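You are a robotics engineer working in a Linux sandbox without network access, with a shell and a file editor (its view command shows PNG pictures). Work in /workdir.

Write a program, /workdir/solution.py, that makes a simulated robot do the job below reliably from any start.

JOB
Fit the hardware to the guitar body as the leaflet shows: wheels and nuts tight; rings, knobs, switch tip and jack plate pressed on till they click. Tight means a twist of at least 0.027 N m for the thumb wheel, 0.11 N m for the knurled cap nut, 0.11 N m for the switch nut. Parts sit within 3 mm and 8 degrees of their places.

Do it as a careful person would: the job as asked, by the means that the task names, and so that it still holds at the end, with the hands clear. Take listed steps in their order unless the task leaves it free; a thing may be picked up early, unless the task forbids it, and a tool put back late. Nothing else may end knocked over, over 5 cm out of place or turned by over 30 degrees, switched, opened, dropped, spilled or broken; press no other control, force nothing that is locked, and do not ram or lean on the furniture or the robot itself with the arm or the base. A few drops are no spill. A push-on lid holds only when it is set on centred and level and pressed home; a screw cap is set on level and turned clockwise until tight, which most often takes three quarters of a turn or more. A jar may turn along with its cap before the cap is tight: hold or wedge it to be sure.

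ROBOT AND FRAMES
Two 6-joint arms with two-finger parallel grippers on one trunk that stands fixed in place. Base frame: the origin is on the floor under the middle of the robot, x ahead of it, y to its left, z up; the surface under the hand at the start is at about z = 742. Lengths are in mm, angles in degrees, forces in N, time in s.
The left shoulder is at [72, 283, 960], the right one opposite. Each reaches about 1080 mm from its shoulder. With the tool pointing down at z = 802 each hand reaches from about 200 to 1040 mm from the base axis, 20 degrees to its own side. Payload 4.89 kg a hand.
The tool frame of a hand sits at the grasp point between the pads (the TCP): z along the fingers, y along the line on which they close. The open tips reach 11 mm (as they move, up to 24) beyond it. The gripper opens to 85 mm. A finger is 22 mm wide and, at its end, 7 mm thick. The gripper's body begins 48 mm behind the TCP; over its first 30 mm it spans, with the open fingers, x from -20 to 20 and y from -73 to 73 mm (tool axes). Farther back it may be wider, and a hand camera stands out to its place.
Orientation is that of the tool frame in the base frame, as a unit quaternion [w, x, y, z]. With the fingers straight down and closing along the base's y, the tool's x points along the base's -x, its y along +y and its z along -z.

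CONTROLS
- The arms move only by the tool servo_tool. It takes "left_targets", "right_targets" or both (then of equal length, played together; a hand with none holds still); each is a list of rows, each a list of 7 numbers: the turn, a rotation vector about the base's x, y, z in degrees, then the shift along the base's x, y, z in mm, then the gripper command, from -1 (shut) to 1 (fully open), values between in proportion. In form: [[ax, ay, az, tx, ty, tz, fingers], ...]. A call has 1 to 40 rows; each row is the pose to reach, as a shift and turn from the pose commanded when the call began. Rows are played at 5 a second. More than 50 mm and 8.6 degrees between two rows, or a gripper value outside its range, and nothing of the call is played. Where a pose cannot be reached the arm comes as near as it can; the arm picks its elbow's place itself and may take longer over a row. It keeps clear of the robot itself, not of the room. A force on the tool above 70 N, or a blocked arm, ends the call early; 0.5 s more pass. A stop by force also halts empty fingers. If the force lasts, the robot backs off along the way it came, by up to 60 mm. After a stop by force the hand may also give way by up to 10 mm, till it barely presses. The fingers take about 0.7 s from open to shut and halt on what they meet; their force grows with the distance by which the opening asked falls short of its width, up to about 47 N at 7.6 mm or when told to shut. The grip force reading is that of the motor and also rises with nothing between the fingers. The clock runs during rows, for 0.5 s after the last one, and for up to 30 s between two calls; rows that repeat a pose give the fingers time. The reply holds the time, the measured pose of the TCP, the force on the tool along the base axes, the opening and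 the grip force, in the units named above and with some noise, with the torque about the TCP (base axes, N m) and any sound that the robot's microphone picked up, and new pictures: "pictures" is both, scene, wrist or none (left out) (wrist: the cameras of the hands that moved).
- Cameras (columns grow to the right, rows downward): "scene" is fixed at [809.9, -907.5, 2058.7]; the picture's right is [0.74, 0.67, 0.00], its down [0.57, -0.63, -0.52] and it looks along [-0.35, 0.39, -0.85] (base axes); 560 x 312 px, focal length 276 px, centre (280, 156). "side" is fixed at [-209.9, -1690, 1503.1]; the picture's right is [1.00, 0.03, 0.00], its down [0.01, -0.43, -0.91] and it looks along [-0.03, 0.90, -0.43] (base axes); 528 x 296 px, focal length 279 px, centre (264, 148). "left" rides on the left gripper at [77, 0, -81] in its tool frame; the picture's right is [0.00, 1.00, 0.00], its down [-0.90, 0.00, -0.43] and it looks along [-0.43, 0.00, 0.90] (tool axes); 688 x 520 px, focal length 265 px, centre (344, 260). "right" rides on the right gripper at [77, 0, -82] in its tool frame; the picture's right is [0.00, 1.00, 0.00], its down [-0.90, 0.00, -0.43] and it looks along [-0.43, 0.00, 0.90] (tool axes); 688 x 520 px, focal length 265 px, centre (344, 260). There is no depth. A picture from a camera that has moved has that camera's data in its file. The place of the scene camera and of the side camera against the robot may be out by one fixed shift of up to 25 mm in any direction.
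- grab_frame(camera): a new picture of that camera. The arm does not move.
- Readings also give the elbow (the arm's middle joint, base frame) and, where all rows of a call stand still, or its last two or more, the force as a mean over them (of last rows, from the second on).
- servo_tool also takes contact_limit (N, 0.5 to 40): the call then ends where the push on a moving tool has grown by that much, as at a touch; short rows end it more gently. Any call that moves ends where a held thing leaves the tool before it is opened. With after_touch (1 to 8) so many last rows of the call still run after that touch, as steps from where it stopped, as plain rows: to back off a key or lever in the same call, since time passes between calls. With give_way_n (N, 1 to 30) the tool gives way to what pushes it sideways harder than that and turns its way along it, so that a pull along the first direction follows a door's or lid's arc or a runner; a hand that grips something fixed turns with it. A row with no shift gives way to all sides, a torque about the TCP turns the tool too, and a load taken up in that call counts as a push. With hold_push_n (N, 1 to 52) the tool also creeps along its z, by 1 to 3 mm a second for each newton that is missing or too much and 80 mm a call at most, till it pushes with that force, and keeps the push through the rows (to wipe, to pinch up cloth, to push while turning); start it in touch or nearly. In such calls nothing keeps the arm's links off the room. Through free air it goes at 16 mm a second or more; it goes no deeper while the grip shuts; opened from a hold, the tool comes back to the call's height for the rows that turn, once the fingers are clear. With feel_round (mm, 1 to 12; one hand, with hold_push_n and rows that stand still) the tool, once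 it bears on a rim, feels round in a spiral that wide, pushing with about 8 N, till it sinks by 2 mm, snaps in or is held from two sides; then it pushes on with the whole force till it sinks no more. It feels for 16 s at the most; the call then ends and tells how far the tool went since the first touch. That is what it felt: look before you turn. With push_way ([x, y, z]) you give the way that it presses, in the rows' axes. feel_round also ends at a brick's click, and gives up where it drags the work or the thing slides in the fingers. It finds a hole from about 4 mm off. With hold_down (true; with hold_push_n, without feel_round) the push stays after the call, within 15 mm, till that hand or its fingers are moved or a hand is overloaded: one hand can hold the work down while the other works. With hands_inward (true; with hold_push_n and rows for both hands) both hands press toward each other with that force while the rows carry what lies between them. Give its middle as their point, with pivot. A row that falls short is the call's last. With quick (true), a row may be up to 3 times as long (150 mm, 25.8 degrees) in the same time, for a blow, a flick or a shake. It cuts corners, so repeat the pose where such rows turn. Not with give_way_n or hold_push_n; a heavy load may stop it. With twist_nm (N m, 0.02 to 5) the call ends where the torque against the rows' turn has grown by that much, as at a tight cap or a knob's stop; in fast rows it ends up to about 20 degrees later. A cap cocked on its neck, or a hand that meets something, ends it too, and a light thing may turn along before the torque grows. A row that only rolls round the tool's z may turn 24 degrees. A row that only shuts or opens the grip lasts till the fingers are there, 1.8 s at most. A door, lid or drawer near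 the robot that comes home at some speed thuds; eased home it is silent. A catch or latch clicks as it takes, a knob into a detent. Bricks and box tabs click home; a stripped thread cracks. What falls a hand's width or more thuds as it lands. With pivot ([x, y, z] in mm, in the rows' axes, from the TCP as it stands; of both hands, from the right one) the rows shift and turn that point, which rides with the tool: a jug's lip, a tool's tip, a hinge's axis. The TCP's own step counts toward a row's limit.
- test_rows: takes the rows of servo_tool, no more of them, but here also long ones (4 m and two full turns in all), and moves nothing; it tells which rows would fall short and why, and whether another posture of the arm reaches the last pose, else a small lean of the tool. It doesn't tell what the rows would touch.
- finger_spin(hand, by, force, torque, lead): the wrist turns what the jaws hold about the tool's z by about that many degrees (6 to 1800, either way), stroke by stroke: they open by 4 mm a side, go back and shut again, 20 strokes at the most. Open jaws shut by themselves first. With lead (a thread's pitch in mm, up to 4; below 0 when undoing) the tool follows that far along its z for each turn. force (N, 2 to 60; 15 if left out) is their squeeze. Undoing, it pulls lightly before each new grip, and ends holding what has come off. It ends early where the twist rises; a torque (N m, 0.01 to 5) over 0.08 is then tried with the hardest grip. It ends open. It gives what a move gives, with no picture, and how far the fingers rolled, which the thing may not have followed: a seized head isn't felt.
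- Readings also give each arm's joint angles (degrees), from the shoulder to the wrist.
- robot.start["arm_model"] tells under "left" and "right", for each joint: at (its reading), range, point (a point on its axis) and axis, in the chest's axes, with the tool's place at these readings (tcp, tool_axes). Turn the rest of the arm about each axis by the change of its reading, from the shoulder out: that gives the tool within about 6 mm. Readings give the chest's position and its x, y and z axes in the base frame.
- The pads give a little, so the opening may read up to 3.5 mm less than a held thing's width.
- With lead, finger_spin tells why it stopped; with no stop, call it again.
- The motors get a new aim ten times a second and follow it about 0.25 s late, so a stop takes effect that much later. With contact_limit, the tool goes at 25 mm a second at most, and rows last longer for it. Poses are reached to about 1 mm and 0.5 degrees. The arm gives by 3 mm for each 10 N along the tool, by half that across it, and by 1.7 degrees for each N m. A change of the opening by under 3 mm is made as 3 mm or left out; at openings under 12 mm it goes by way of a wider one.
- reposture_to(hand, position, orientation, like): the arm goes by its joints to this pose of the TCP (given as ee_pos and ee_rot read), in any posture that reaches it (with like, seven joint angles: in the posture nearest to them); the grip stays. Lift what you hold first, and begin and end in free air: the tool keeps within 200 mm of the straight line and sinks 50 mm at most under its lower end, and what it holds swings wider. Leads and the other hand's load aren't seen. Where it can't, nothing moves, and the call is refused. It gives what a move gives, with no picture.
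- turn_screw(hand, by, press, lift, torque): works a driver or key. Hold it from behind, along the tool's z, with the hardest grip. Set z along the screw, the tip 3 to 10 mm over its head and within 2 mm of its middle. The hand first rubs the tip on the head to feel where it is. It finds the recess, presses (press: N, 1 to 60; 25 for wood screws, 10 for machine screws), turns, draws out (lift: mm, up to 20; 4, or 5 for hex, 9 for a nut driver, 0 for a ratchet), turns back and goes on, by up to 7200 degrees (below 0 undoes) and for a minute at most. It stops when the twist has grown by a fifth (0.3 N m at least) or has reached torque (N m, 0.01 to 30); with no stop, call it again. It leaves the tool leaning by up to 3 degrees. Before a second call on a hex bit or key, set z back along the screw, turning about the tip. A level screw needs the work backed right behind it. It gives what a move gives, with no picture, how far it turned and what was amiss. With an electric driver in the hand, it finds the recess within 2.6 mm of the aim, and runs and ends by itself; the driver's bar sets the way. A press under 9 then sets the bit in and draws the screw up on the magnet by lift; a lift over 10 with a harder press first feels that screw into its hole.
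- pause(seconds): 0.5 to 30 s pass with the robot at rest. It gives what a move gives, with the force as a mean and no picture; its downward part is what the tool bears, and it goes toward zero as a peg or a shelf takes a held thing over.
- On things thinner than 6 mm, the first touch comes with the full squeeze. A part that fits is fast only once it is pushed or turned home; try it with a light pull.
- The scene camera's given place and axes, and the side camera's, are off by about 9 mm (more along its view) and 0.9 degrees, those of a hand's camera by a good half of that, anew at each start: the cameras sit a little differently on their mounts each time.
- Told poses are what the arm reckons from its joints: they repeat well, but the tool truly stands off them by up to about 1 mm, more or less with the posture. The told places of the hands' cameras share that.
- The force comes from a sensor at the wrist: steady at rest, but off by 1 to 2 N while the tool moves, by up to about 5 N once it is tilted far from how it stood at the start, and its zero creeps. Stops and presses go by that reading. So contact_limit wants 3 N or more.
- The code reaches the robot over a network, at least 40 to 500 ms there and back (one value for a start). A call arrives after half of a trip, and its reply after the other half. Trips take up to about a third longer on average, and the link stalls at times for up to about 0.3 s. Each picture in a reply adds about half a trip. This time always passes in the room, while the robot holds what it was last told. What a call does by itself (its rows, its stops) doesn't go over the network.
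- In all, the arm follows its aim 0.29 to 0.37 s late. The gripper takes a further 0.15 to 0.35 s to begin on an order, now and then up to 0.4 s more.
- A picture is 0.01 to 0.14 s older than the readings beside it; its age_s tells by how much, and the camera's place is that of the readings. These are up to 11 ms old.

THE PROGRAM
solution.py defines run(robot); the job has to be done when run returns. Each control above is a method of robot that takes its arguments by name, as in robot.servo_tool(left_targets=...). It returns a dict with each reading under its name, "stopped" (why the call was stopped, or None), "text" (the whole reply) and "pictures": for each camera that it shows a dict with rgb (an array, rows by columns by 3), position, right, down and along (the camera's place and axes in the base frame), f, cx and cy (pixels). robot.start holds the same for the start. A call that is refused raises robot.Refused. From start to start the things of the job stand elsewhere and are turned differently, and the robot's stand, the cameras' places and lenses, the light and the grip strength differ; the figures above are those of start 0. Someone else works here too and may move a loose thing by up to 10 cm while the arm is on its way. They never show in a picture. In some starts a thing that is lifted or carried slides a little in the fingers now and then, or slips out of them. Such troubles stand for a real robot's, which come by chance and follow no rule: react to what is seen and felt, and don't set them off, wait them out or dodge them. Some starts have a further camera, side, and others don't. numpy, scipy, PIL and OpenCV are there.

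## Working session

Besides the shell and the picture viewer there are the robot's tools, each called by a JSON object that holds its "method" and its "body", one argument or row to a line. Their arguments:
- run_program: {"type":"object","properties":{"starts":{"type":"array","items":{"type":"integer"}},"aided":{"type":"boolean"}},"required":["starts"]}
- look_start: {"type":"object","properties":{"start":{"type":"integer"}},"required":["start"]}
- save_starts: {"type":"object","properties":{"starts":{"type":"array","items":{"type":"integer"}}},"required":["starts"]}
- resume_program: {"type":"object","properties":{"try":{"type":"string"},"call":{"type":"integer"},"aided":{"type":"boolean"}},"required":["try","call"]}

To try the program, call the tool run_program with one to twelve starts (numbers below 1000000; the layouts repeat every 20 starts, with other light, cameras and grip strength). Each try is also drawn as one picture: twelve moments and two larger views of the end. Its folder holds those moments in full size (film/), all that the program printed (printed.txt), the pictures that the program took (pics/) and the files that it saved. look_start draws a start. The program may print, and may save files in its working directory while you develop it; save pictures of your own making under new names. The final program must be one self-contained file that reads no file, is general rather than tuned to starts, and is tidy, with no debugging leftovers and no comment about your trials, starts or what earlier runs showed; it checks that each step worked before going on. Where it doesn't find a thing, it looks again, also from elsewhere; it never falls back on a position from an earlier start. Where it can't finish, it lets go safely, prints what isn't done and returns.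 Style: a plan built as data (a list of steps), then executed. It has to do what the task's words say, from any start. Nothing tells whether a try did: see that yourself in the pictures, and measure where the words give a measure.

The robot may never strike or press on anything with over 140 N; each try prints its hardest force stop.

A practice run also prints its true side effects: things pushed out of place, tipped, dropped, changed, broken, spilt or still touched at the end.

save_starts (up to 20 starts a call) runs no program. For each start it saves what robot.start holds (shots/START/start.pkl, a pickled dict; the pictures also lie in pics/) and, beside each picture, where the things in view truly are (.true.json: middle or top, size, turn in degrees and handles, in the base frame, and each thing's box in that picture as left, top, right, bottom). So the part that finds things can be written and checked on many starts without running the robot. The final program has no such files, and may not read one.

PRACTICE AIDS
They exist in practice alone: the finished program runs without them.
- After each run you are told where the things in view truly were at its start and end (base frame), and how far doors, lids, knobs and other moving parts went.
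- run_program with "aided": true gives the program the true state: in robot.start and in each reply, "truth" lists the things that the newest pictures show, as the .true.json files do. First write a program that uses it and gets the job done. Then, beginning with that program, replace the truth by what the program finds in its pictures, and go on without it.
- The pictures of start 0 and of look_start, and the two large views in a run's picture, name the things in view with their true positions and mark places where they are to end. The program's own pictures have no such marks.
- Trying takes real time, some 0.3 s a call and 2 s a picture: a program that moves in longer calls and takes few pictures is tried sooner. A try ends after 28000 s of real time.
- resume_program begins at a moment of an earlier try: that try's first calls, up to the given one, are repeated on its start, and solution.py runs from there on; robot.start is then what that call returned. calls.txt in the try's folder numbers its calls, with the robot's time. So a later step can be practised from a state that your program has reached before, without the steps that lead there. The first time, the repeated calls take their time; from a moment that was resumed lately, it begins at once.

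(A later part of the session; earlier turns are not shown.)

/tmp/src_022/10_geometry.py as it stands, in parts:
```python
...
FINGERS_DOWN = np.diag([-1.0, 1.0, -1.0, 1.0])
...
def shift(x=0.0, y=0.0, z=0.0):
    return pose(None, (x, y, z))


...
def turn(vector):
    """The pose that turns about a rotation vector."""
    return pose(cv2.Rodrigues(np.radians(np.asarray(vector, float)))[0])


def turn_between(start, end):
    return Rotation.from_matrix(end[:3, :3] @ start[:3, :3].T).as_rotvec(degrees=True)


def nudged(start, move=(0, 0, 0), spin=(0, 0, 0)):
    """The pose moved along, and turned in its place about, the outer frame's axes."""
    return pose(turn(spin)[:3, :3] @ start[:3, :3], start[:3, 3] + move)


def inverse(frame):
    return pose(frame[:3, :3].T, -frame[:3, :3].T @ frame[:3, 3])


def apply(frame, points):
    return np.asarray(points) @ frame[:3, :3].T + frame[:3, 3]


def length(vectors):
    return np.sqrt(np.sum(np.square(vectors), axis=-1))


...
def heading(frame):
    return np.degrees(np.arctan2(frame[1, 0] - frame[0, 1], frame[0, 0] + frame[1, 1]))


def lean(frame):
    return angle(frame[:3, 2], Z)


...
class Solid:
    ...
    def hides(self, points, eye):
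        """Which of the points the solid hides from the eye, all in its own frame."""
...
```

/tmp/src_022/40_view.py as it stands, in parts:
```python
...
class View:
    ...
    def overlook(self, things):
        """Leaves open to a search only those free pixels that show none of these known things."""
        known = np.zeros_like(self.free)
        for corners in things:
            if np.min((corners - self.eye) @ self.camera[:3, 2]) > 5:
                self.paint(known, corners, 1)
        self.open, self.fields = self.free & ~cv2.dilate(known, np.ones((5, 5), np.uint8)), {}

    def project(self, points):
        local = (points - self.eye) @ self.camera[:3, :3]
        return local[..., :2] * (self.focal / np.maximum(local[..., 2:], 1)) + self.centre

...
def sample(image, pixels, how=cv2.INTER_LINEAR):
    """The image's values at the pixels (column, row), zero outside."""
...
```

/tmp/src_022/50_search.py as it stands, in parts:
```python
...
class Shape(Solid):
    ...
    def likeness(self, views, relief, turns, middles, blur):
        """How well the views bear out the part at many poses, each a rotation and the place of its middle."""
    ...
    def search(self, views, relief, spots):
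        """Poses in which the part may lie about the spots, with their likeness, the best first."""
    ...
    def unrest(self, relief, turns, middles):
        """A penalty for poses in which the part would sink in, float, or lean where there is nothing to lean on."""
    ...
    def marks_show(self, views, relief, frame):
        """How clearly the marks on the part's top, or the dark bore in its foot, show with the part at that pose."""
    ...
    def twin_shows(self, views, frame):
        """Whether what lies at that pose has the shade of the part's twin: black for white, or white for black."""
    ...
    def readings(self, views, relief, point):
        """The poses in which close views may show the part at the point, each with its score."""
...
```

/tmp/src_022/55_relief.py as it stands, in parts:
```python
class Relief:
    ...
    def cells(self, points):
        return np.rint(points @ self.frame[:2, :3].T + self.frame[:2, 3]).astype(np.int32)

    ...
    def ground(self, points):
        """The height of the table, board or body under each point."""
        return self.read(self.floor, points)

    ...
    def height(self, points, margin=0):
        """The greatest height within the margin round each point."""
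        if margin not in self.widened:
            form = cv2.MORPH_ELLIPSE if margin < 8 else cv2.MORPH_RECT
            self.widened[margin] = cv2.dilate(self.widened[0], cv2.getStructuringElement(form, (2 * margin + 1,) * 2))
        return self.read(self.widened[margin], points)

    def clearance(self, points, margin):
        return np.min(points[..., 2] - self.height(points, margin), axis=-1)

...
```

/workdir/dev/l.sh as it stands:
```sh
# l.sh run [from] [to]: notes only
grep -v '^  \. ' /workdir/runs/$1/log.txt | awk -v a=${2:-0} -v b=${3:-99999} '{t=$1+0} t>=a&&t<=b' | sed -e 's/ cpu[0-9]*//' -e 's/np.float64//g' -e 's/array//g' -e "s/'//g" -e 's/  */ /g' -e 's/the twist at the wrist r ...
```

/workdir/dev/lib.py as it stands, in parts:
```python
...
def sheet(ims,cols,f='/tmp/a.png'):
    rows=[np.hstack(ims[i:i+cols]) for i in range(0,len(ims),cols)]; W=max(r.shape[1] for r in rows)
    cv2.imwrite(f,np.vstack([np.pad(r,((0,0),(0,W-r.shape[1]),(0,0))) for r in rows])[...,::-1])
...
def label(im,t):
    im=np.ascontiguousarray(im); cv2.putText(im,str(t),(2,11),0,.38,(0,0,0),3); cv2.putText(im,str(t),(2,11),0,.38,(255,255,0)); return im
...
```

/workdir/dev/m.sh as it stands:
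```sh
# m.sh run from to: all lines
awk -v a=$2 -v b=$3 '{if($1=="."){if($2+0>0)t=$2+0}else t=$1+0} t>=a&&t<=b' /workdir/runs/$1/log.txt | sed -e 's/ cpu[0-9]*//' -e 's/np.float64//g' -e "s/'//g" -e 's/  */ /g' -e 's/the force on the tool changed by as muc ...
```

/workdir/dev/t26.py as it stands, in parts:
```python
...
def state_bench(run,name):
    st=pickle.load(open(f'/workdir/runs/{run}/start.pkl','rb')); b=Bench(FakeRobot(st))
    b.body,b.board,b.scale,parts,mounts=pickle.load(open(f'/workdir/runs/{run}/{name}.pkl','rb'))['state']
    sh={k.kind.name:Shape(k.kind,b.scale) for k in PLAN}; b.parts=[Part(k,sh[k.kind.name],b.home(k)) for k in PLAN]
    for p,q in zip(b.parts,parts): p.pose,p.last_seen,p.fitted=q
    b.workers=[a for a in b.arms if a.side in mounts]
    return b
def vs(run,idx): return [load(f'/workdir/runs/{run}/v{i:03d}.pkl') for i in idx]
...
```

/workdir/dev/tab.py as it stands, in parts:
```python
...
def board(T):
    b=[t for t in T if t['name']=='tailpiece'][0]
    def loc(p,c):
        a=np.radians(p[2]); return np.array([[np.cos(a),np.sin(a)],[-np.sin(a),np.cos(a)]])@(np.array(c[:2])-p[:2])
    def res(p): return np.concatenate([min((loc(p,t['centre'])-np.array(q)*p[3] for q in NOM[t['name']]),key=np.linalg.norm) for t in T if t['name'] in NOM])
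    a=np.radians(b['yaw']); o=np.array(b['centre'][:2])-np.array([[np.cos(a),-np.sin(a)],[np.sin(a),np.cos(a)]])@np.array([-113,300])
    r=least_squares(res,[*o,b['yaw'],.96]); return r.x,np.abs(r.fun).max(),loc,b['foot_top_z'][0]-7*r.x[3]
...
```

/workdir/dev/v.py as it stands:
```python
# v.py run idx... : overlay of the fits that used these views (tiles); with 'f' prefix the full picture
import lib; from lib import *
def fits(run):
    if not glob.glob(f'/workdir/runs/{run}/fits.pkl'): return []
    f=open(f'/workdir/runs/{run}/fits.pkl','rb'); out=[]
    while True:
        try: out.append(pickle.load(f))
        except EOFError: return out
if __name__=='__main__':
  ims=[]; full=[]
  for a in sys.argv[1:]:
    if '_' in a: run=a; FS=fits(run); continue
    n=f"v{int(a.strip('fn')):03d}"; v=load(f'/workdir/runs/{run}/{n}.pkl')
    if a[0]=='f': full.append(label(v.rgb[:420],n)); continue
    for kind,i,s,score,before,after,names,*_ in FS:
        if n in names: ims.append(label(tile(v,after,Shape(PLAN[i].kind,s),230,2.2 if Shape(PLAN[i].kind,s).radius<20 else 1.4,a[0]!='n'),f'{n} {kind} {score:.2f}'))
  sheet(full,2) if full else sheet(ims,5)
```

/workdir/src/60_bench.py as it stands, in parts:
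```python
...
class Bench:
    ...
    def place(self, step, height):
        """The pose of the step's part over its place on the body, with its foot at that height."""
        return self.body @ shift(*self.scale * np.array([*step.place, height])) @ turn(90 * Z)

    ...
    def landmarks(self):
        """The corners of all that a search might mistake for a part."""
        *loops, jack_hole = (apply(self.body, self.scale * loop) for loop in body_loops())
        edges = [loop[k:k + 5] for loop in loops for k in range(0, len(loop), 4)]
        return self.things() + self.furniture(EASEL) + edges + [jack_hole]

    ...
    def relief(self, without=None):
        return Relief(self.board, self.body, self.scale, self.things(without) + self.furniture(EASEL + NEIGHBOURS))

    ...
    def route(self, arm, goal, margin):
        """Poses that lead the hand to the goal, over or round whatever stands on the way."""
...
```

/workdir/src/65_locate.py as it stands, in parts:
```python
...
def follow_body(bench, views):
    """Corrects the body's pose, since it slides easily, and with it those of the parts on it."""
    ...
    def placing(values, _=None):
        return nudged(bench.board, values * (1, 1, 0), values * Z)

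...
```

```bash
cd /workdir/dev; cat > t29.py <<'EOF'
from t26 import *
run='023_start907'; b=state_bench(run,'v084'); P=np.array([677,-313,766.])
print(apply(inverse(b.board),P),b.scale, apply(inverse(b.board),b.parts[8].last_seen))
R=b.relief(); ims=[]
for i in list(range(82,260)):
    v=vs(run,[i])[0]; uv=v.project(P)
    if sample(v.free,uv[None])[0] and (P-v.eye)@v.camera[:3,2]>0:
        hid=R.hides(P[None]+3*Z,v.eye)[0]; d=length(v.eye-P)
        if not hid: ims.append((d,label(cv2.resize(cv2.getRectSubPix(v.rgb,(150,150),tuple(map(float,uv))),(220,220)),f'{i} d{d:.0f}'))); print(i,round(d),end='; ')
sheet([im for d,im in sorted(ims,key=lambda x:x[0])[:10]],5)
EOF
python3 t29.py; sh l.sh 023_start907 1120 1720 330 | grep leads | sed 's/white pickup, //g; s/[()]//g'
```

```text
[ 14.88 183.44   9.26] 0.992271525860852 [16.41 51.18 80.01]
83 272; 84 215; 86 242; 87 198; 92 275; 93 213; 94 264; 134 270; 136 231; 138 279; 144 334; 145 178; 146 189; 147 186; 153 282; 172 272; 173 215; 175 239; 176 196; 207 284; 218 275; 219 213; 220 264; 233 201; 237 216; 239 280; 1125s leads [0.35, [-22., 111., 59.], 0.34, [-15., -54., 55.], 0.32, [-19., 106., 51.], 0.29, [-29., 111., 60.]]
1183s leads [0.51, [-216., -130., 2.], 0.45, [110., -33., 45.], 0.45, [-199., -126., 1.], 0.41, [117., -88., 52.], 0.32, [-216., -118., 3.], 0.26, [-198., -91., 1.], 0.26, [134., 49., 16.]]
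1335s leads [0.5, [-199., 3., -0.], 0.49, [-165., 35., 13.], 0.47, [-165., 29., 17.], 0.44, [-157., 31., 15.], 0.35, [-198., 1., -1.], 0.34, [-198., 8., 0.], 0.32, [-165., 22., 17.], 0.3,
1434s leads [0.55, [-178., 332., 2.], 0.53, [-177., 317., 3.], 0.52, [ -2., 183., 35.], 0.46, [-225., 308., 1.], 0.32, [ -4., 185., 35.], 0.32, [-178., 158., -2.]]
1544s leads [0.52, [-180., -342., 2.], 0.51, [-214., -370., -3.], 0.5, [-180., -298., 3.], 0.49, [-213., -363., -1.], 0.31, [-213., -362., -1.], 0.31, [-180., -292., -0.], 0.3, [-181., -339., 
1639s leads [0.34, [-11., 111., 60.], 0.34, [-20., 111., 59.], 0.33, [-15., -54., 54.], 0.32, [-15., -66., 43.]]
```

View /tmp/a.png

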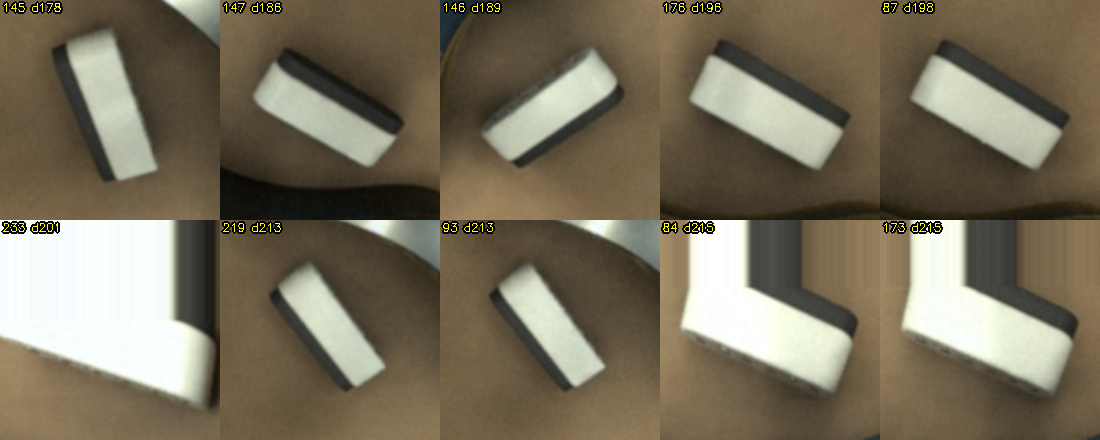

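```bash
cd /workdir/dev; python3 v.py 023_start907 f146 f147; sh l.sh 023_start907 1434 1530 400 | grep -v leads | sed 's/white pickup, //g; s/[()]//g'
```

```text
1452s examine white pickup [v139, v140, v141] -0.11 d [0. 0. 0.] lean 180.0
1452s others [-0.11, 180, -0.14, 180, -0.22, 159, -0.23, 161, -0.66, 90, -0.49, 90, -0.58, 0, -0.58, 0, -0.29, 180, -0.33, 180, -0.5, 162, -0.42, 159, -0.81, 90, -0
1471s examine white pickup [v142, v143, v144] -0.14 d [0. 0. 0.] lean 180.0
1471s others [-0.14, 180, -0.23, 180, -0.27, 158, -0.27, 160, -0.67, 90, -0.5, 90, -0.6, 0, -0.61, 0, -0.4, 158, -0.36, 180, -0.39, 180, -0.53, 162, -0.79, 103, -0.
1489s examine white pickup [v145, v146, v147] 0.24 d [0. 0. 0.] lean 90.0
1489s others [-0.01, 90, 0.24, 90, 0.19, 7, -0.07, 90, -0.08, 180, 0.09, 0, 0.02, 90, -0.19, 90, 0.14, 90, -0.01, 90, 0.1, 103, -0.38, 0, -0.46, 180, -0.33, white 
1508s examine white pickup [v148, v149, v150] -0.27 d [0. 0. 0.] lean 180.0
1508s others [-0.27, 180, -0.29, 180, -0.29, 180, -0.31, 180, -0.65, 90, -0.68, 90, -0.77, 0, -0.77, 0, -0.45, 180, -0.45, 180, -0.5, 180, -0.53, 170, -0.85, 90, -0
1527s examine white pickup [v151, v152, v153] -0.24 d [0. 0. 0.] lean 161.6
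1527s others [-0.24, 165, -0.24, 162, -0.25, 163, -0.3, 161, -0.58, 103, -0.57, 81, -0.66, 18, -0.7, 15, -0.4, 164, -0.41, 165, -0.5, 162, -0.41, 159, -0.73, 103, -
```

View /tmp/a.png

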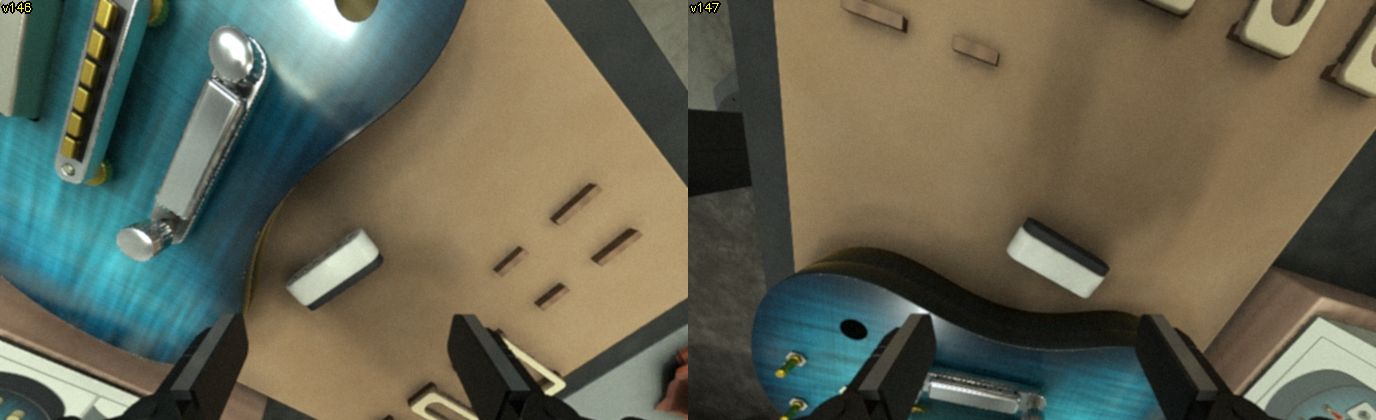

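```bash
cd /workdir/dev; cat > t29.py <<'EOF'
from t26 import *
run='023_start907'; b=state_bench(run,'v147'); P=np.array([677,-313,766.]); p=b.parts[8]; S=p.shape
R=b.relief(); V=vs(run,(145,146,147))
print(b.board[2,3],R.ground(P),R.height(P))
im=np.clip((R.widened[0]-b.board[2,3]+15)*3,0,255).astype(np.uint8); im=cv2.cvtColor(im,cv2.COLOR_GRAY2RGB); cv2.circle(im,tuple(map(int,R.cells(P))),4,(255,0,0),-1)
ims=[im[430:950,150:550]]
for v in V: v.overlook(b.landmarks())
for s,F in S.readings(V,R,P): print(round(s,2),apply(inverse(b.board),apply(F,S.middle)),round(lean(F)),S.likeness(V,R,F[None,:3,:3],apply(F,[S.middle]),1),S.marks_show(V,R,F),S.twin_shows(V,F),S.unrest(R,F[None,:3,:3],apply(F,[S.middle])))
v=V[2]; q=v.rgb.copy(); q[v.open==0]//=2; cv2.circle(q,tuple(map(int,v.project(P))),3,(255,0,0),-1); ims.append(q)
sheet(ims,2)
EOF
python3 t29.py
```

```text
756.7408458615083 756.74084 756.74084
0.3 [ 14.91 183.98   9.04] 90 [0.73] -0.10252234073006551 False [0.39]
0.16 [ 10.05 186.98  13.19] 90 [0.4] -0.014097646164830857 False [0.23]
-0.19 [ 13.15 183.89  12.09] 0 [0.27] -0.16737892450479003 False [0.4]
0.23 [ 18.49 200.22   8.27] 180 [0.25] 0.0 False [0.02]
-0.37 [ 12.71 184.3   14.72] 180 [0.] 0.0 False [0.38]
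-0.14 [ 14.8  184.36  12.01] 0 [0.32] -0.159806004597876 False [0.4]
-0.12 [ 14.83 184.04   9.44] 90 [0.26] 0.0 False [0.38]
0.2 [ 13.18 177.95   9.27] 90 [0.64] -0.1600387102441417 False [0.39]
```

View /tmp/a.png

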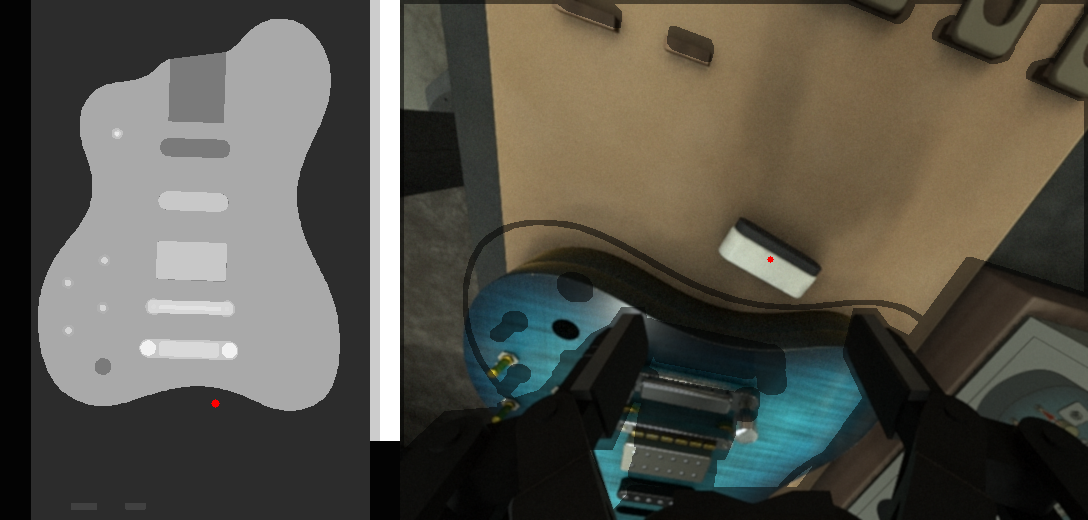

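```bash
cd /workdir/dev; sh l.sh 023_start907 900 1115 150 | grep -E 'body|misfit|took|STEP' ; sh m.sh 023_start907 1071 1112 150 | grep '^ \. [0-9]' ; cat > t29.py <<'EOF'
from t26 import *
run='023_start907'
for i in (76,77,80,81,82,83,84):
    b=state_bench(run,'v147'); B=b.body; V=vs(run,[i])
    try: follow_body(b,V); print(i,(inverse(B)@b.body)[:3,3],heading(inverse(B)@b.body))
    except Trouble as e: print(i,e)
print((inverse(b.board)@B)[:3,3])
EOF
python3 t29.py
```

```text
966s body [-0.19 0.32 0.26 0. 0.02 0.09] 0.633
966s misfit cap nut True 0.025 0.71 0.152
966s STEP silver pickup
983s took silver pickup 37.6 37.706 0.75 True [-0.3 0.04 0.2 ] bite 7.442 lean 0 off 0
990s body [-4.38 -1.7 -0.09 -0.03 0.05 0.39] 0.443
990s body [ 0.36 -2.49 -0.04 0.06 0.03 -0.87] 0.496
1008s body [ 0.25 -0.07 0.13 -0.01 -0.01 0.02] 0.623
1008s misfit silver pickup True 0.237 0.621 0.085
1008s STEP black pickup
1023s took black pickup 17.9 17.861 1.17 True [ 0.35 0.13 -0.2 ] bite 7.442 lean 0 off 0
1033s body [-0.13 0.32 -0.14 0.04 -0.04 0.01] 0.537
1050s body [ 0.03 -0.35 0.02 -0. 0.01 -0.01] 0.577
1050s misfit black pickup True 0.357 0.332 0.118
1050s STEP white pickup
1071s took white pickup 17.9 17.861 54.236 False [-0.04 0.15 -0.22] bite 10.916 lean 31 off 0
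1089s STEP white pickup
1105s took white pickup 17.9 17.861 0.676 True [ 0.48 -0.38 -0.2 ] bite 7.442 lean 0 off 0
1112s STEP white pickup
 . 1071.4 r [856.9 -353.7 780.8] [-25.1 -21.4 -66.2] F [-2.5 -1. 1.7] M [0.16 -0.25 0.17] w 17.9 45.0 
 . 1073.9 r [857.1 -353.8 795.7] [-25.1 -21.4 -66.2] F [-2.5 -1.3 0.6] M [0.22 -0.27 0.18] w 17.9 44.8 
 . 1076.8 r [760.2 -256.8 807.2] [-25.1 -21.4 -66.2] F [-2.1 -1.6 0.7] M [0.28 -0.24 0.16] w 17.9 44.5 
 . 1079.5 r [760. -256.5 797.3] [-15.2 -43. -36.8] F [-3.6 -0.2 2.1] M [0.17 -0.14 0.21] w 17.9 45.3 
 . 1082.6 r [760.4 -256.7 784.2] [-15.2 -43.1 -36.8] F [-2.9 -0.1 3.2] M [0.13 -0.1 0.16] w 17.9 45.2 stopped in row 11 (right hand): TOUCH
 . 1083.6 r [760.3 -256.7 785.2] [-15.2 -43. -36.8] F [-3.1 0. 2.3] M [0.17 -0.06 0.17] w 17.9 44.6 
 . 1085.5 r [760.3 -256.6 785.3] [-15.2 -43. -36.8] F [-3. -0.2 3. ] M [0.18 -0.04 0.18] w 24.8 0.0 
 . 1087.1 r [746.7 -245.7 802.6] [-15.2 -43. -36.8] F [-3.1 -0.6 2.9] M [0.22 -0.08 0.19] w 24.8 0.1 
 . 1088.8 r [732.4 -234.3 820.9] [-15.2 -43. -36.8] F [-3. -0.6 2.3] M [0.18 -0.1 0.21] w 24.8 0.1 
 . 1093.5 r [770.1 -264.5 833.1] [0.1 0.2 51.3] F [-0.7 -0.5 0.5] M [0.06 -0.09 0.01] w 84.8 0.1 
 . 1097.5 r [770. -264.4 833. ] [0.1 0.1 -38.6] F [0. -0.7 0.3] M [0.07 0.03 -0.01] w 84.8 0.0 
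 . 1099.4 r [770.1 -264.2 831.1] [0.1 0.1 -38.6] F [-0.5 -0.7 0.8] M [0.06 -0.05 0. ] w 32.0 0.1 
 . 1103.2 r [770.1 -264.3 800.7] [0.1 0.1 -38.6] F [-0.3 -1.4 0.8] M [0.17 -0.04 0.02] w 32.0 0.2 
 . 1105.1 r [770.1 -264.3 800.7] [0.1 0.1 -38.6] F [0.1 -0.6 0.8] M [0.06 0.02 0.02] w 17.9 44.7 
 . 1107.5 r [769.9 -264.2 815.5] [0.1 0.1 -38.6] F [-0.4 -1.1 -0.6] M [0.15 -0.03 0.01] w 17.9 44.8 
 . 1111.5 r [596.6 -418.1 866. ] [0.1 0. -37.1] F [0.2 -0.6 0.7] M [0.06 0.06 0. ] w 0.0 35.5 stopped in row 17 (right hand): the held thing left the 
76 [-0.    0.04  0.13] -0.025617361514062235
77 [ 0.04 -0.12 -0.13] 0.018623253439369866
80 [ 1.36  0.02 -0.12] 0.14568848548391045
81 [-0.08  0.65  0.04] 0.10273511441860227
82 [ -9.38 -36.42   0.44] -1.297481273237165
83 [ -9.37 -36.62   0.14] -1.3105770936772438
84 [ -9.53 -36.15   0.6 ] -1.2791785515190783
[-7.28 -6.99 41.64]
```

```bash
cd /workdir/dev; sh m.sh 023_start907 965 991 150 | grep '^ \. ' ; cat > t29.py <<'EOF'
from t26 import *
import lib
lib.note=lambda k,*a: k=='body' and print('    support',round(a[1],2),end='')
run='023_start907'; B=state_bench(run,'v068').body; ims=[]
for i in (67,68,69,70,77,78,79,80,81,82):
    b=state_bench(run,f'v{i:03d}'); V=vs(run,[i])
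    try: follow_body(b,V); print(' ',i,(inverse(B)@b.body)[:3,3],heading(inverse(B)@b.body).round(2))
    except Exception as e: print(' ',i,e)
    if i in (68,69,80,81): ims.append(label(cv2.resize(V[0].rgb,(344,260)),i))
sheet(ims,4)
EOF
python3 t29.py 2>&1 | grep -v -i warn; sh l.sh 023_start907 0 965 150 | grep -E 'body' | awk '{printf "%s %s %s; ", $1,$3,$4}'
```

```text
 . 966.0 r [596.3 -314.7 885.6] [-0.1 -0.1 69.5] F [0.1 -1.3 0.3] M [0.16 0.02 0. ] w 84.8 0.1 
 . v067 call 232
 . 970.9 r [772.5 -300. 830.7] [0.4 0.2 -45.8] F [-0.6 -1. 0.6] M [0.11 -0.09 0.01] w 84.8 0.1 
 . v068 call 234
 . 974.9 r [772.5 -300. 830.2] [0.1 0. 44. ] F [-0.7 -0.9 0. ] M [0.09 -0.11 0.01] w 84.8 0.0 
 . v069 call 236
 . 976.8 r [773.7 -299.4 828.1] [0.1 -0.1 43.9] F [-0.3 -0.9 0.8] M [0.1 -0.05 0.02] w 52.0 0.0 
 . 980.8 r [773. -300. 798.1] [0.1 -0.1 43.9] F [-0.4 -0.7 0.3] M [0.07 -0.06 0.01] w 52.0 0.1 
 . 982.8 r [772.9 -299.9 798.1] [0.2 0. 44. ] F [-0.8 -0.6 1.1] M [0.07 -0.07 0.02] w 37.6 44.0 
 . 985.2 r [772.8 -299.8 813.3] [0.1 -0.1 44. ] F [-0.5 -0.4 -1.6] M [0.03 -0.06 0. ] w 37.6 43.7 
 . 990.5 r [574.7 -409.3 847.8] [-0.2 0.5 -36.9] F [-0.1 -0.7 -1.1] M [0.1 -0.01 0.03] w 37.6 44.0 
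 . v070 call 242
  note('body', values, np.concatenate(supports).mean())  # dev
  ret = ret.dtype.type(ret / rcount)
  return np.concatenate(supports).mean(), nudged(guess, values[:3], values[3:])
    support 0.66  67 [-0.03 -0.06  0.  ] -0.01
    support 0.58  68 [0.47 0.54 0.05] 0.15
    support 0.5    support 0.51  69 [ 1.61 -0.44 -0.22] 0.3
    support 0.44    support 0.5  70 [-2.8  -3.98 -0.04] 0.63
    support 0.6  77 [-2.57 -4.09 -0.17] 0.67
    support nan  78 [-2.61 -3.97 -0.03] 0.65
    support 0.73  79 [-1.95 -3.9  -0.01] 0.9
    support 0.51  80 [-1.24 -3.93 -0.15] 0.8
    support 0.66  81 [-2.7  -3.32  0.02] 0.75
    support 0.08    support 0.53  82 [-11.57 -40.49   0.41] -0.65
193s [-0.06 0.07; 193s [ 1.92; 210s [ 0.19; 240s [ 0.12; 250s [-0.27 -0.05; 373s [-0.05 0.15; 402s [-0.06 0.29; 413s [-0.06 -0.29; 526s [-0.02 0.24; 550s [-0.37 -0.21; 566s [ 0.31; 592s [ 0.18; 606s [-0.67 0.04; 656s [-0.73 3.32; 682s [-0.09 0.19; 696s [-0.13 -0.17; 
```

View /tmp/a.png

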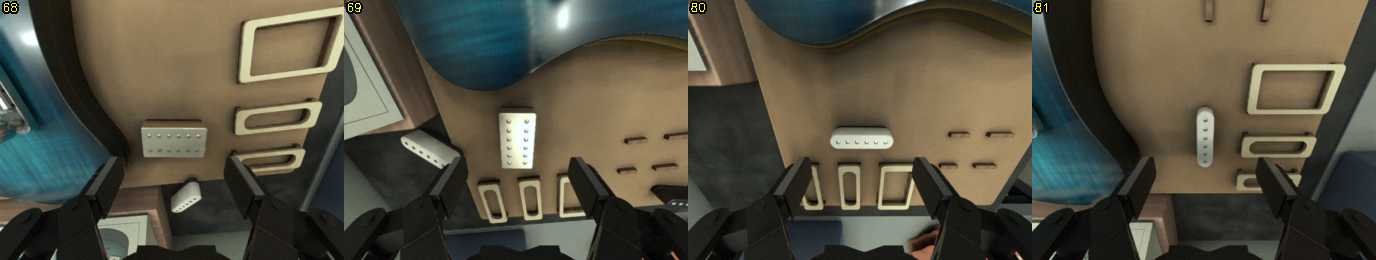

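```bash
cd /workdir/dev; grep -n 'v08[12] call' ../runs/023_start907/log.txt; sed -n '241p' ../runs/023_start907/calls.txt | cut -c1-300; cat > t29.py <<'EOF'
from t26 import *
run='023_start907'
for name,i,pos,rv in (('v069',6,(772.8,-299.8,798.1),(0.1,-0.1,44.)),('v081',8,(770.1,-264.3,800.7),(0.1,0.1,-38.6))):
    b=state_bench(run,name); p=b.parts[i]; arm=b.workers[0]
    F=[f[5] for f in fits(run) if name in f[6]][0]
    T=shift(*pos)@turn(np.array(rv))@FINGERS_DOWN
    arm.part,arm.hold=p,inverse(T)@F; p.pose=None; arm.width=p.shape.across; arm.fingers=0; arm.aim=nudged(T,15*Z)
    R=b.relief(); turned=placing(b,R,arm,p,arm.hold); goal=b.place(p.step,9)@turned@inverse(arm.hold)
    path=[arm.aim]+b.route(arm,goal,8); load=apply(arm.hold,p.shape.hull)
    print(name,len(p.shape.points))
    for a,c in zip(path[:8],path[1:]):
        cl=min(R.clearance(apply(nudged(a,(c-a)[:3,3]*t,turn_between(a,c)*t),load),0) for t in np.linspace(0,1,11))
        print('  ',apply(inverse(b.board),c[:3,3]).round(),round(length(turn_between(a,c)),1),round(cl,1))
EOF
python3 t29.py
```

```text
414:  . v081 call 287
425:  . v082 call 294
241 990.5 s servo_tool
v069 568
   [ 82. 255.  88.] 0.0 15.3
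   [ 82. 255.  88.] 0.0 46.9
   [ 76. 239.  91.] 6.2 46.9
   [ 69. 222.  93.] 6.2 9.6
   [ 62. 206.  93.] 6.2 10.7
   [ 56. 190. 112.] 6.2 10.7
   [ 49. 174. 115.] 6.2 8.0
   [ 42. 158. 117.] 6.2 8.0
v081 416
   [ 55. 262.  61.] 0.1 16.8
   [ 52. 245.  62.] 0.1 18.5
   [ 49. 227.  66.] 0.1 20.2
   [ 45. 209.  90.] 0.1 24.1
   [ 42. 192.  92.] 0.1 7.7
   [ 39. 174. 100.] 0.1 8.0
   [ 36. 157. 114.] 0.1 16.6
   [ 33. 139. 116.] 0.1 15.2
```

```bash
cd /workdir/dev; sh l.sh 023_start907 983 1040 150 | grep -E 'hold|inspect'; cat > bm.py <<'EOF'
# body moves seen right after a carry
import glob,re,sys
for f in sorted(sum([glob.glob(f'/workdir/runs/{b}_*/log.txt') for b in sys.argv[1:]],[])):
    L=[l for l in open(f) if not l.startswith('  .')]; out=[]
    for a,b,c in zip(L,L[1:],L[2:]):
        if ' body [' in b and ' body [' not in a and ' spin ' not in a:
            v=[float(x) for x in re.search(r'\[(.*)\]',b)[1].split()]; s=float(b.split()[-1])
            if (v[0]**2+v[1]**2)**.5>1.5 or s<.3: out.append(f"{b.split()[0]} {' '.join(a.split()[2:5])[:22]} {v[0]:.0f},{v[1]:.0f} s{s:.1f}")
    if out: print(f.split('/')[-2],*out,sep=' | ')
EOF
python3 bm.py 020 022 023
```

```text
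990s hold silver pickup [v070] 0.61 d [ 0.1 -0.07 0.79] lean 0.4 [-0.04 -0.79 -0.35] 1.1
1008s inspect silver pickup [v071, v072] 0.45 d [-0.21 0.1 -0.37] lean 0.0
1016s inspect black pickup [v073, v074] 0.74 d [ 0.09 -0.19 0.11] lean 0.0
1033s hold black pickup [v075] 0.48 d [ 0.42 -0.31 -2.03] lean 0.5 [-0.62 2.03 0.38] 1.3
020_start701 | 1551s took jack plate 1,0 s0.4
022_start814 | 256s took thumb wheel 1,-1 s0.8 | 539s took bridge 11.9 -1,1 s0.7 | 583s took cap nut 1,-1 s0.8
023_start903 | 1550s took jack plate -2,-0 s0.5
023_start907 | 990s took silver pickup -4,-2 s0.4
023_start910 | 555s pushed 8.09 -0,2 s0.7
023_start913 | 1869s took jack plate -0,-2 s0.5
023_start914 | 1334s took black pickup -1,-6 s0.6
023_start917 | 716s took thumb wheel 0,-1 s0.1
```

```bash
cd /workdir/dev; grep -E ' 110[57]\.| 1111\.' ../runs/023_start907/calls.txt; sh m.sh 023_start914 1322 1335 150 | grep -v others; cat >> t29.py <<'EOF'
poses=[]
for s,e in zip(path,path[1:]):
    m,sp=e[:3,3]-s[:3,3],turn_between(s,e); n=int(max(length(m)/20,length(sp)/8.3))+1
    poses+=[nudged(s,m*k/n,sp*k/n) for k in range(1,n+1)]
rows=np.round([[*turn_between(path[0],t),*(t-path[0])[:3,3],-1] for t in poses],2).tolist()
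open('/workdir/dev/rows907.py','w').write(f'ROWS={rows}\n')
EOF
python3 t29.py >/dev/null; cd ..; cat dev/rows907.py > solution.py; cat >> solution.py <<'EOF'
def show(robot, r):
    t = robot.grab_frame(camera='scene')['truth']
    print(r['right_ee_pos'], r['right_force'], r['right_gripper_width'], r['stopped'], [(x['name'], x.get('centre'), x.get('tilt')) for x in t if x['name'] in ('white pickup', 'tailpiece')])
def run(robot):
    show(robot, robot.start)
    show(robot, robot.servo_tool(right_targets=ROWS[:10]))
EOF
```

```text
290 1105.1 s servo_tool
291 1107.5 s servo_tool
292 1111.5 s servo_tool
 . 1324.0 l [802.1 240.9 795.6] [-0.2 0. -6.9] F [0. 0. 1.1] M [-0.01 0.01 0.02] w 31.6 0.1 
 . 1325.9 l [802.1 240.8 795.7] [0.3 0.1 -6.9] F [-0.3 0.4 1.4] M [-0.08 -0.01 0.01] w 17.6 51.7 
1326s took black pickup 17.6 17.826 0.056 True [0.01 0.51 -0.06] bite 7.427 lean 0 off 0
 . 1328.3 l [802.1 241.2 810.6] [0.3 0.1 -6.9] F [-0.5 0.3 -0.6] M [-0.07 -0.08 0.01] w 17.6 51.9 
 . 1333.8 l [739.1 -48. 845.6] [-0.3 0.1 -3.9] F [-0.3 0.8 -0.4] M [-0.12 -0.02 0.02] w 17.6 51.7 
 . v098 call 344
1334s body [-1.2 -5.8 -0.14 0.03 -0.01 -0.89] 0.597
1334s hold black pickup [v098] 0.55 d [1.06 -0.08 -1.43] lean 0.7 [-1.17 1.43 0.47] 1.0
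```

{"method": "resume_program", "body": {
  "try": "023_start907",
  "call": 291,
  "aided": true
}}

```text
start 907: the program ran to its end; ended at 1111 s after 3 calls; force stops 0; side effects: gt pickup neck is still touched; picture: runs/024_start907/film.png
truly, at the start (base frame, mm): white pickup middle [856.0, -361.0, 766.0], turned -158.0 degrees; black pickup middle [674.0, -55.0, 771.0], turned 39.0 degrees; wide silver pickup middle [773.0, -300.0, 771.0], turned -46.0 degrees; guitar bridge middle [691.0, -166.0, 770.0], turned -39.0 degrees; tailpiece middle [650.0, -134.0, 771.0], turned -39.0 degrees; switch washer middle [218.0, -665.0, 765.0], turned -129.0 degrees; narrow pickup ring middle [886.0, -241.0, 767.0], turned -39.0 degrees; narrow pickup ring middle [839.0, -204.0, 767.0], turned -39.0 degrees; wide pickup ring middle [785.0, -161.0, 767.0], turned -39.0 degrees; thumb wheel middle [299.0, -564.0, 767.0], turned -129.0 degrees; knurled cap nut middle [349.0, -605.0, 772.0], turned -129.0 degrees; thumb wheel middle [258.0, -615.0, 767.0], turned -129.0 degrees; knurled cap nut middle [309.0, -655.0, 772.0], turned -129.0 degrees; black knob middle [400.0, -645.0, 772.0], turned -129.0 degrees; black knob middle [359.0, -695.0, 772.0], turned -129.0 degrees; cream knob middle [410.0, -735.0, 772.0], turned -129.0 degrees
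truly, at the end (base frame, mm): white pickup middle [664.0, -356.0, 843.0], turned -128.0 degrees; black pickup middle [530.0, -461.0, 797.0], turned 53.0 degrees; wide silver pickup middle [566.0, -413.0, 797.0], turned -127.0 degrees; guitar bridge middle [595.0, -376.0, 813.0], turned -127.0 degrees; tailpiece middle [619.0, -343.0, 809.0], turned -127.0 degrees; narrow pickup ring middle [886.0, -241.0, 767.0], turned -39.0 degrees; narrow pickup ring middle [839.0, -204.0, 767.0], turned -39.0 degrees; wide pickup ring middle [785.0, -161.0, 767.0], turned -39.0 degrees; thumb wheel middle [624.0, -398.0, 804.0], turned -126.0 degrees; knurled cap nut middle [652.0, -367.0, 826.0], turned -145.0 degrees; thumb wheel middle [565.0, -354.0, 804.0], turned -153.0 degrees; knurled cap nut middle [587.0, -318.0, 817.0], turned -38.0 degrees; jack plate middle [318.0, -826.0, 753.0], turned -46.0 degrees; guitar body middle [537.0, -452.0, 790.0], turned -127.0 degrees; large work board middle [550.0, -447.0, 758.0], turned -129.0 degrees; body hardware leaflet middle [752.0, -608.0, 932.0], turned -128.0 degrees
[769.9, -264.1, 815.5] [-0.4, -1.1, -0.6] 17.9 None [('white pickup', [770.0, -264.0, 786.0], 0), ('tailpiece', [622.0, -340.0, 809.0], 0)]
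[664.4, -357.0, 872.8] [5.7, 5.4, -2.8] 17.9 None [('white pickup', [664.0, -356.0, 843.0], 1), ('tailpiece', [619.0, -343.0, 809.0], 0)]
```

```bash
cd /workdir/dev; sh l.sh 023_start907 566 967 170 | grep -v ' body '; python3 v.py 023_start907 $(sh l.sh 023_start907 600 967 170 | grep 'inspect cap' | grep -o 'v0[0-9]*' | tr -d v | sed 's/^0//')
```

```text
566s inspect bridge [v054, v055] 0.67 d [-0.42 0.18 0.06] lean 0.0
566s misfit bridge True 0.458 1.053 0.259
566s STEP cap nut
574s inspect cap nut [v056, v057] 0.45 d [0.56 0.85 0.5 ] lean 0.0
582s took cap nut 14.8 14.457 0.037 True [-0.13 0.08 0.2 ] bite 6.152 lean 0 off 0
592s hold cap nut [v058] 0.60 d [ 0.23 0.54 -0.17] lean 2.1 [-0.31 0.17 -2.35] 0.6
594s over [0.11 0.51 0.6 ]
595s down 20.394 18 17.5 9.1
597s pushed 20.394
600s pushed 20.394
628s spin 61.0 True 8.617 [1.5 2.43 0.18] TW 
646s spin 51.0 True 9.017 [-2.54 4.53 0.39] TW 
656s inspect cap nut [v060, v061] 0.28 d [-0.47 -1.04 1.88] lean 0.0
656s misfit cap nut True 1.137 2.871 0.105
656s STEP cap nut
664s inspect cap nut [v062, v063] 0.44 d [0.08 0.08 0.47] lean 0.0
672s took cap nut 15.6 14.38 0.123 True [ 0.14 -0.26 -0.07] bite 6.152 lean 0 off 0
682s hold cap nut [v064] 0.59 d [0.09 0.42 0.01] lean 2.9 [-0.1 0. -2.83] 0.6
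684s over [-0.01 0.35 0.76]
685s down 20.235 18 17.5 9.145
688s pushed 20.235
690s pushed 20.235
720s spin 114.0 True 9.017 [-0.26 0.2 -0.2 ] TW 
734s spin 150.0 False 8.017 [ 0.42 0.01 -1.3 ] None 
782s spin 600.0 False 9.017 [-0.43 0.42 0. ] None 
843s spin 600.0 False 9.017 [-0.24 0.4 -0.1 ] None 
895s spin 600.0 False 7.717 [-0.6 -0.06 -0.2 ] None 
940s spin 338.0 True 9.017 [-0.46 0.22 -0.7 ] TW 
957s spin 11.0 True 9.017 [-0.63 0.45 -0.6 ] TW 
966s inspect cap nut [v066, v067] 0.47 d [ 0.01 -0.02 -0.28] lean 0.0
966s misfit cap nut True 0.025 0.71 0.152
966s STEP silver pickup
```

View /tmp/a.png

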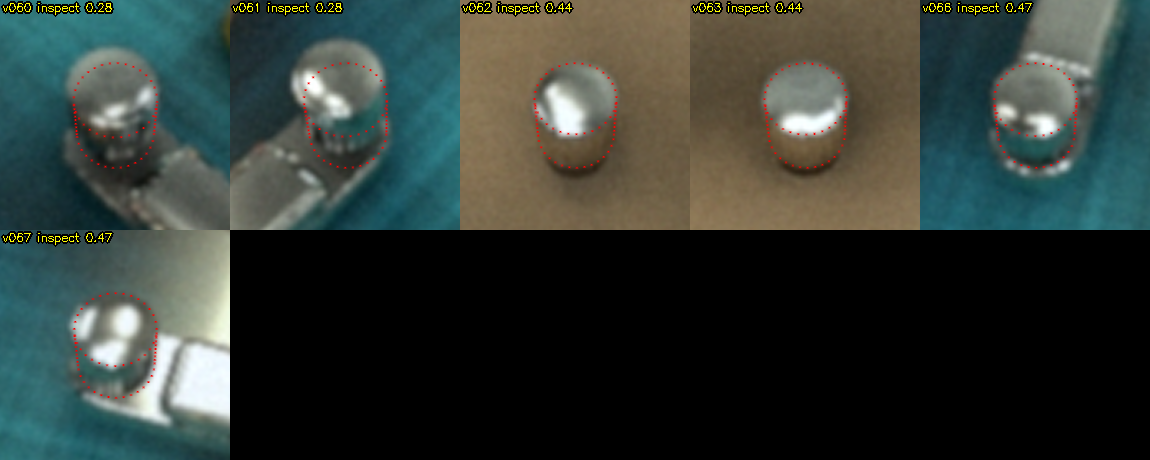

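```bash
cd /workdir/dev
cat > tw2.py <<'EOF'
# rolled degrees per screw job; T marks a twist stop
import glob,re,sys
for f in sorted(sum([glob.glob(f'/workdir/runs/{b}_*/log.txt') for b in sys.argv[1:]],[])):
    out=[]; cur=[]
    for l in open(f):
        w=l.split()
        if l.startswith('  .') or len(w)<4: continue
        if w[2]=='spin': cur.append((float(w[3]),w[4]=='True'))
        elif cur and w[2] in('inspect','TROUBLE'):
            early=[f'{sum(r for r,_ in cur[:k+1]):.0f}' for k,(r,t) in enumerate(cur[:-2]) if t]
            sc=re.search(r'\] (-?\d\.\d\d) d \[(.*?)\]',l)
            out.append(f"{sum(r for r,_ in cur):.0f}/{cur[-1][0]:.0f}"+(f"(T{','.join(early)})" if early else '')+(f" {sc[1][1:]}" if sc else ' X')); cur=[]
    print(f.split('/')[-2][9:],*out,sep=' | ')
EOF
python3 tw2.py 020 022 023
```

```text
700 | 921/1 .51 | 935/9 .51 | 1700/0 .47 | 1677/1 .50 | 2200/1 .59
701 | 890/0(T800) .52 | 835/0 .48 | 1748/0 .45 | 1838/0 .38 | 2353/18 .50
703 | 952/1 .53 | 946/1 .55 | 1881/0 .50 | 1908/0 .60 | 2408/0 .54
705 | 1127/0 .50 | 1109/1 .53 | 2057/7 .44 | 2270/0 .54 | 1675/0 .56
706 | 1104/1 .54 | 1110/1 .57 | 1978/8 .53 | 2049/8 .53 | 1928/0 .55
707 | 1172/1 .56 | 1151/1 .54 | 2335/0 .53 | 2419/0 .49 | 2257/0 .51
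709 | 919/1 .53 | 927/9 .55 | 1811/8 .47 | 1762/0 .48 | 2231/0 .54
710 | 937/1 .54 | 943/1 .59 | 2362/1 .51 | 2509/0 .46 | 2074/0 .56
711 | 1129/1 .54 | 1114/1 .52 | 1695/5 .43 | 1729/16 .39 | 2281/0 .63
714 | 1017/1 .52 | 965/1 .56 | 2176/0 .54 | 2144/6 .53 | 2021/0 .57
717 | 897/1 .55 | 881/10 .61 | 1810/1 .57 | 1957/1 .52 | 2381/1 .50
719 | 1073/1 .51 | 1073/1 .51 | 1983/0 .50 | 1971/8 .42 | 1848/8 .49
802 | 1127/1 .51 | 1133/1 .54 | 2052/9 .54 | 2072/14 .52 | 1840/1 .60
803 | 956/9 .53 | 947/1 .55 | 1851/16 .42 | 1925/1 .48 | 2176/0 .54
804 | 1234/0 .48 | 1235/1 .52 | 1184/80 X | 580/0 .48 | 1753/8 .54 | 1715/0 .55
808 | 948/1 .50 | 948/1 .53 | 2330/1 .56 | 2402/1 .53 | 2103/0 .51
812 | 1263/1 .54 | 1262/1 .51 | 2222/0 .54 | 2146/1 .53 | 2542/0 .56
813 | 965/1 .56 | 965/1 .58 | 1890/0 .58 | 1842/0 .59 | 1736/0 .53
814 | 997/0 .54 | 965/1 .53 | 2243/16 .50 | 2138/0 .48 | 2118/0 .54
815 | 958/1 .55 | 1013/1 .54 | 1602/1 .55 | 1802/1 .50 | 1756/1 .60
816 | 899/1 .57 | 898/1 .62 | 1839/0 .61 | 1688/0 .60 | 1738/0 .57
818 | 1048/1 .52 | 965/1 .56 | 1844/0 .52 | 1881/0 .56 | 2334/0 .56
819 | 1070/1 .52 | 1070/1 .52 | 1814/1 .56 | 1763/1(T562,1092) .53 | 1927/1 .51
833 | 966/1 .50 | 966/1 .51 | 1862/1 .47 | 1935/0 .43 | 1713/26 .59
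900 | 929/9 .53 | 927/1 .52 | 1623/0 .60 | 1734/16 .51 | 2291/1 .54
901 | 891/1 .54 | 885/1 .54 | 1772/1 .55 | 1830/1 .54 | 2585/1 .58
903 | 953/9 .50 | 950/1 .55 | 1948/0 .55 | 1925/0 .59 | 2201/0 .56
905 | 1109/9 .58 | 1107/1 .58 | 2082/1 .61 | 2224/9 .59 | 1728/9 .55
906 | 1101/0 .53 | 1107/0 .57 | 2103/0 .49 | 1958/7 .59 | 1917/11 .56
907 | 1172/1 .52 | 1145/1 .51 | 112/51 .28 | 2413/11(T114) .47
909 | 921/1 .51 | 895/1 .53 | 1810/1 .46 | 1839/0 .52 | 2144/9 .56
910 | 941/1 .56 | 943/9 .60 | 2434/0 .48 | 2428/0 .48 | 2221/0 .62
911 | 1127/1 .51 | 1117/1 .54 | 1716/0 .50 | 1716/0 .58 | 2342/0 .55
913 | 965/1 .50 | 971/1 .55 | 1907/0 .52 | 1819/1 .55 | 1732/8 .57
914 | 1019/1 .51 | 972/1 .48 | 2182/0 .45 | 2111/0 .49 | 2159/0 .55
917 | 880/1 .52 | 886/1 .52 | 2013/1 .52 | 2005/16 .54 | 2146/0 .56
```

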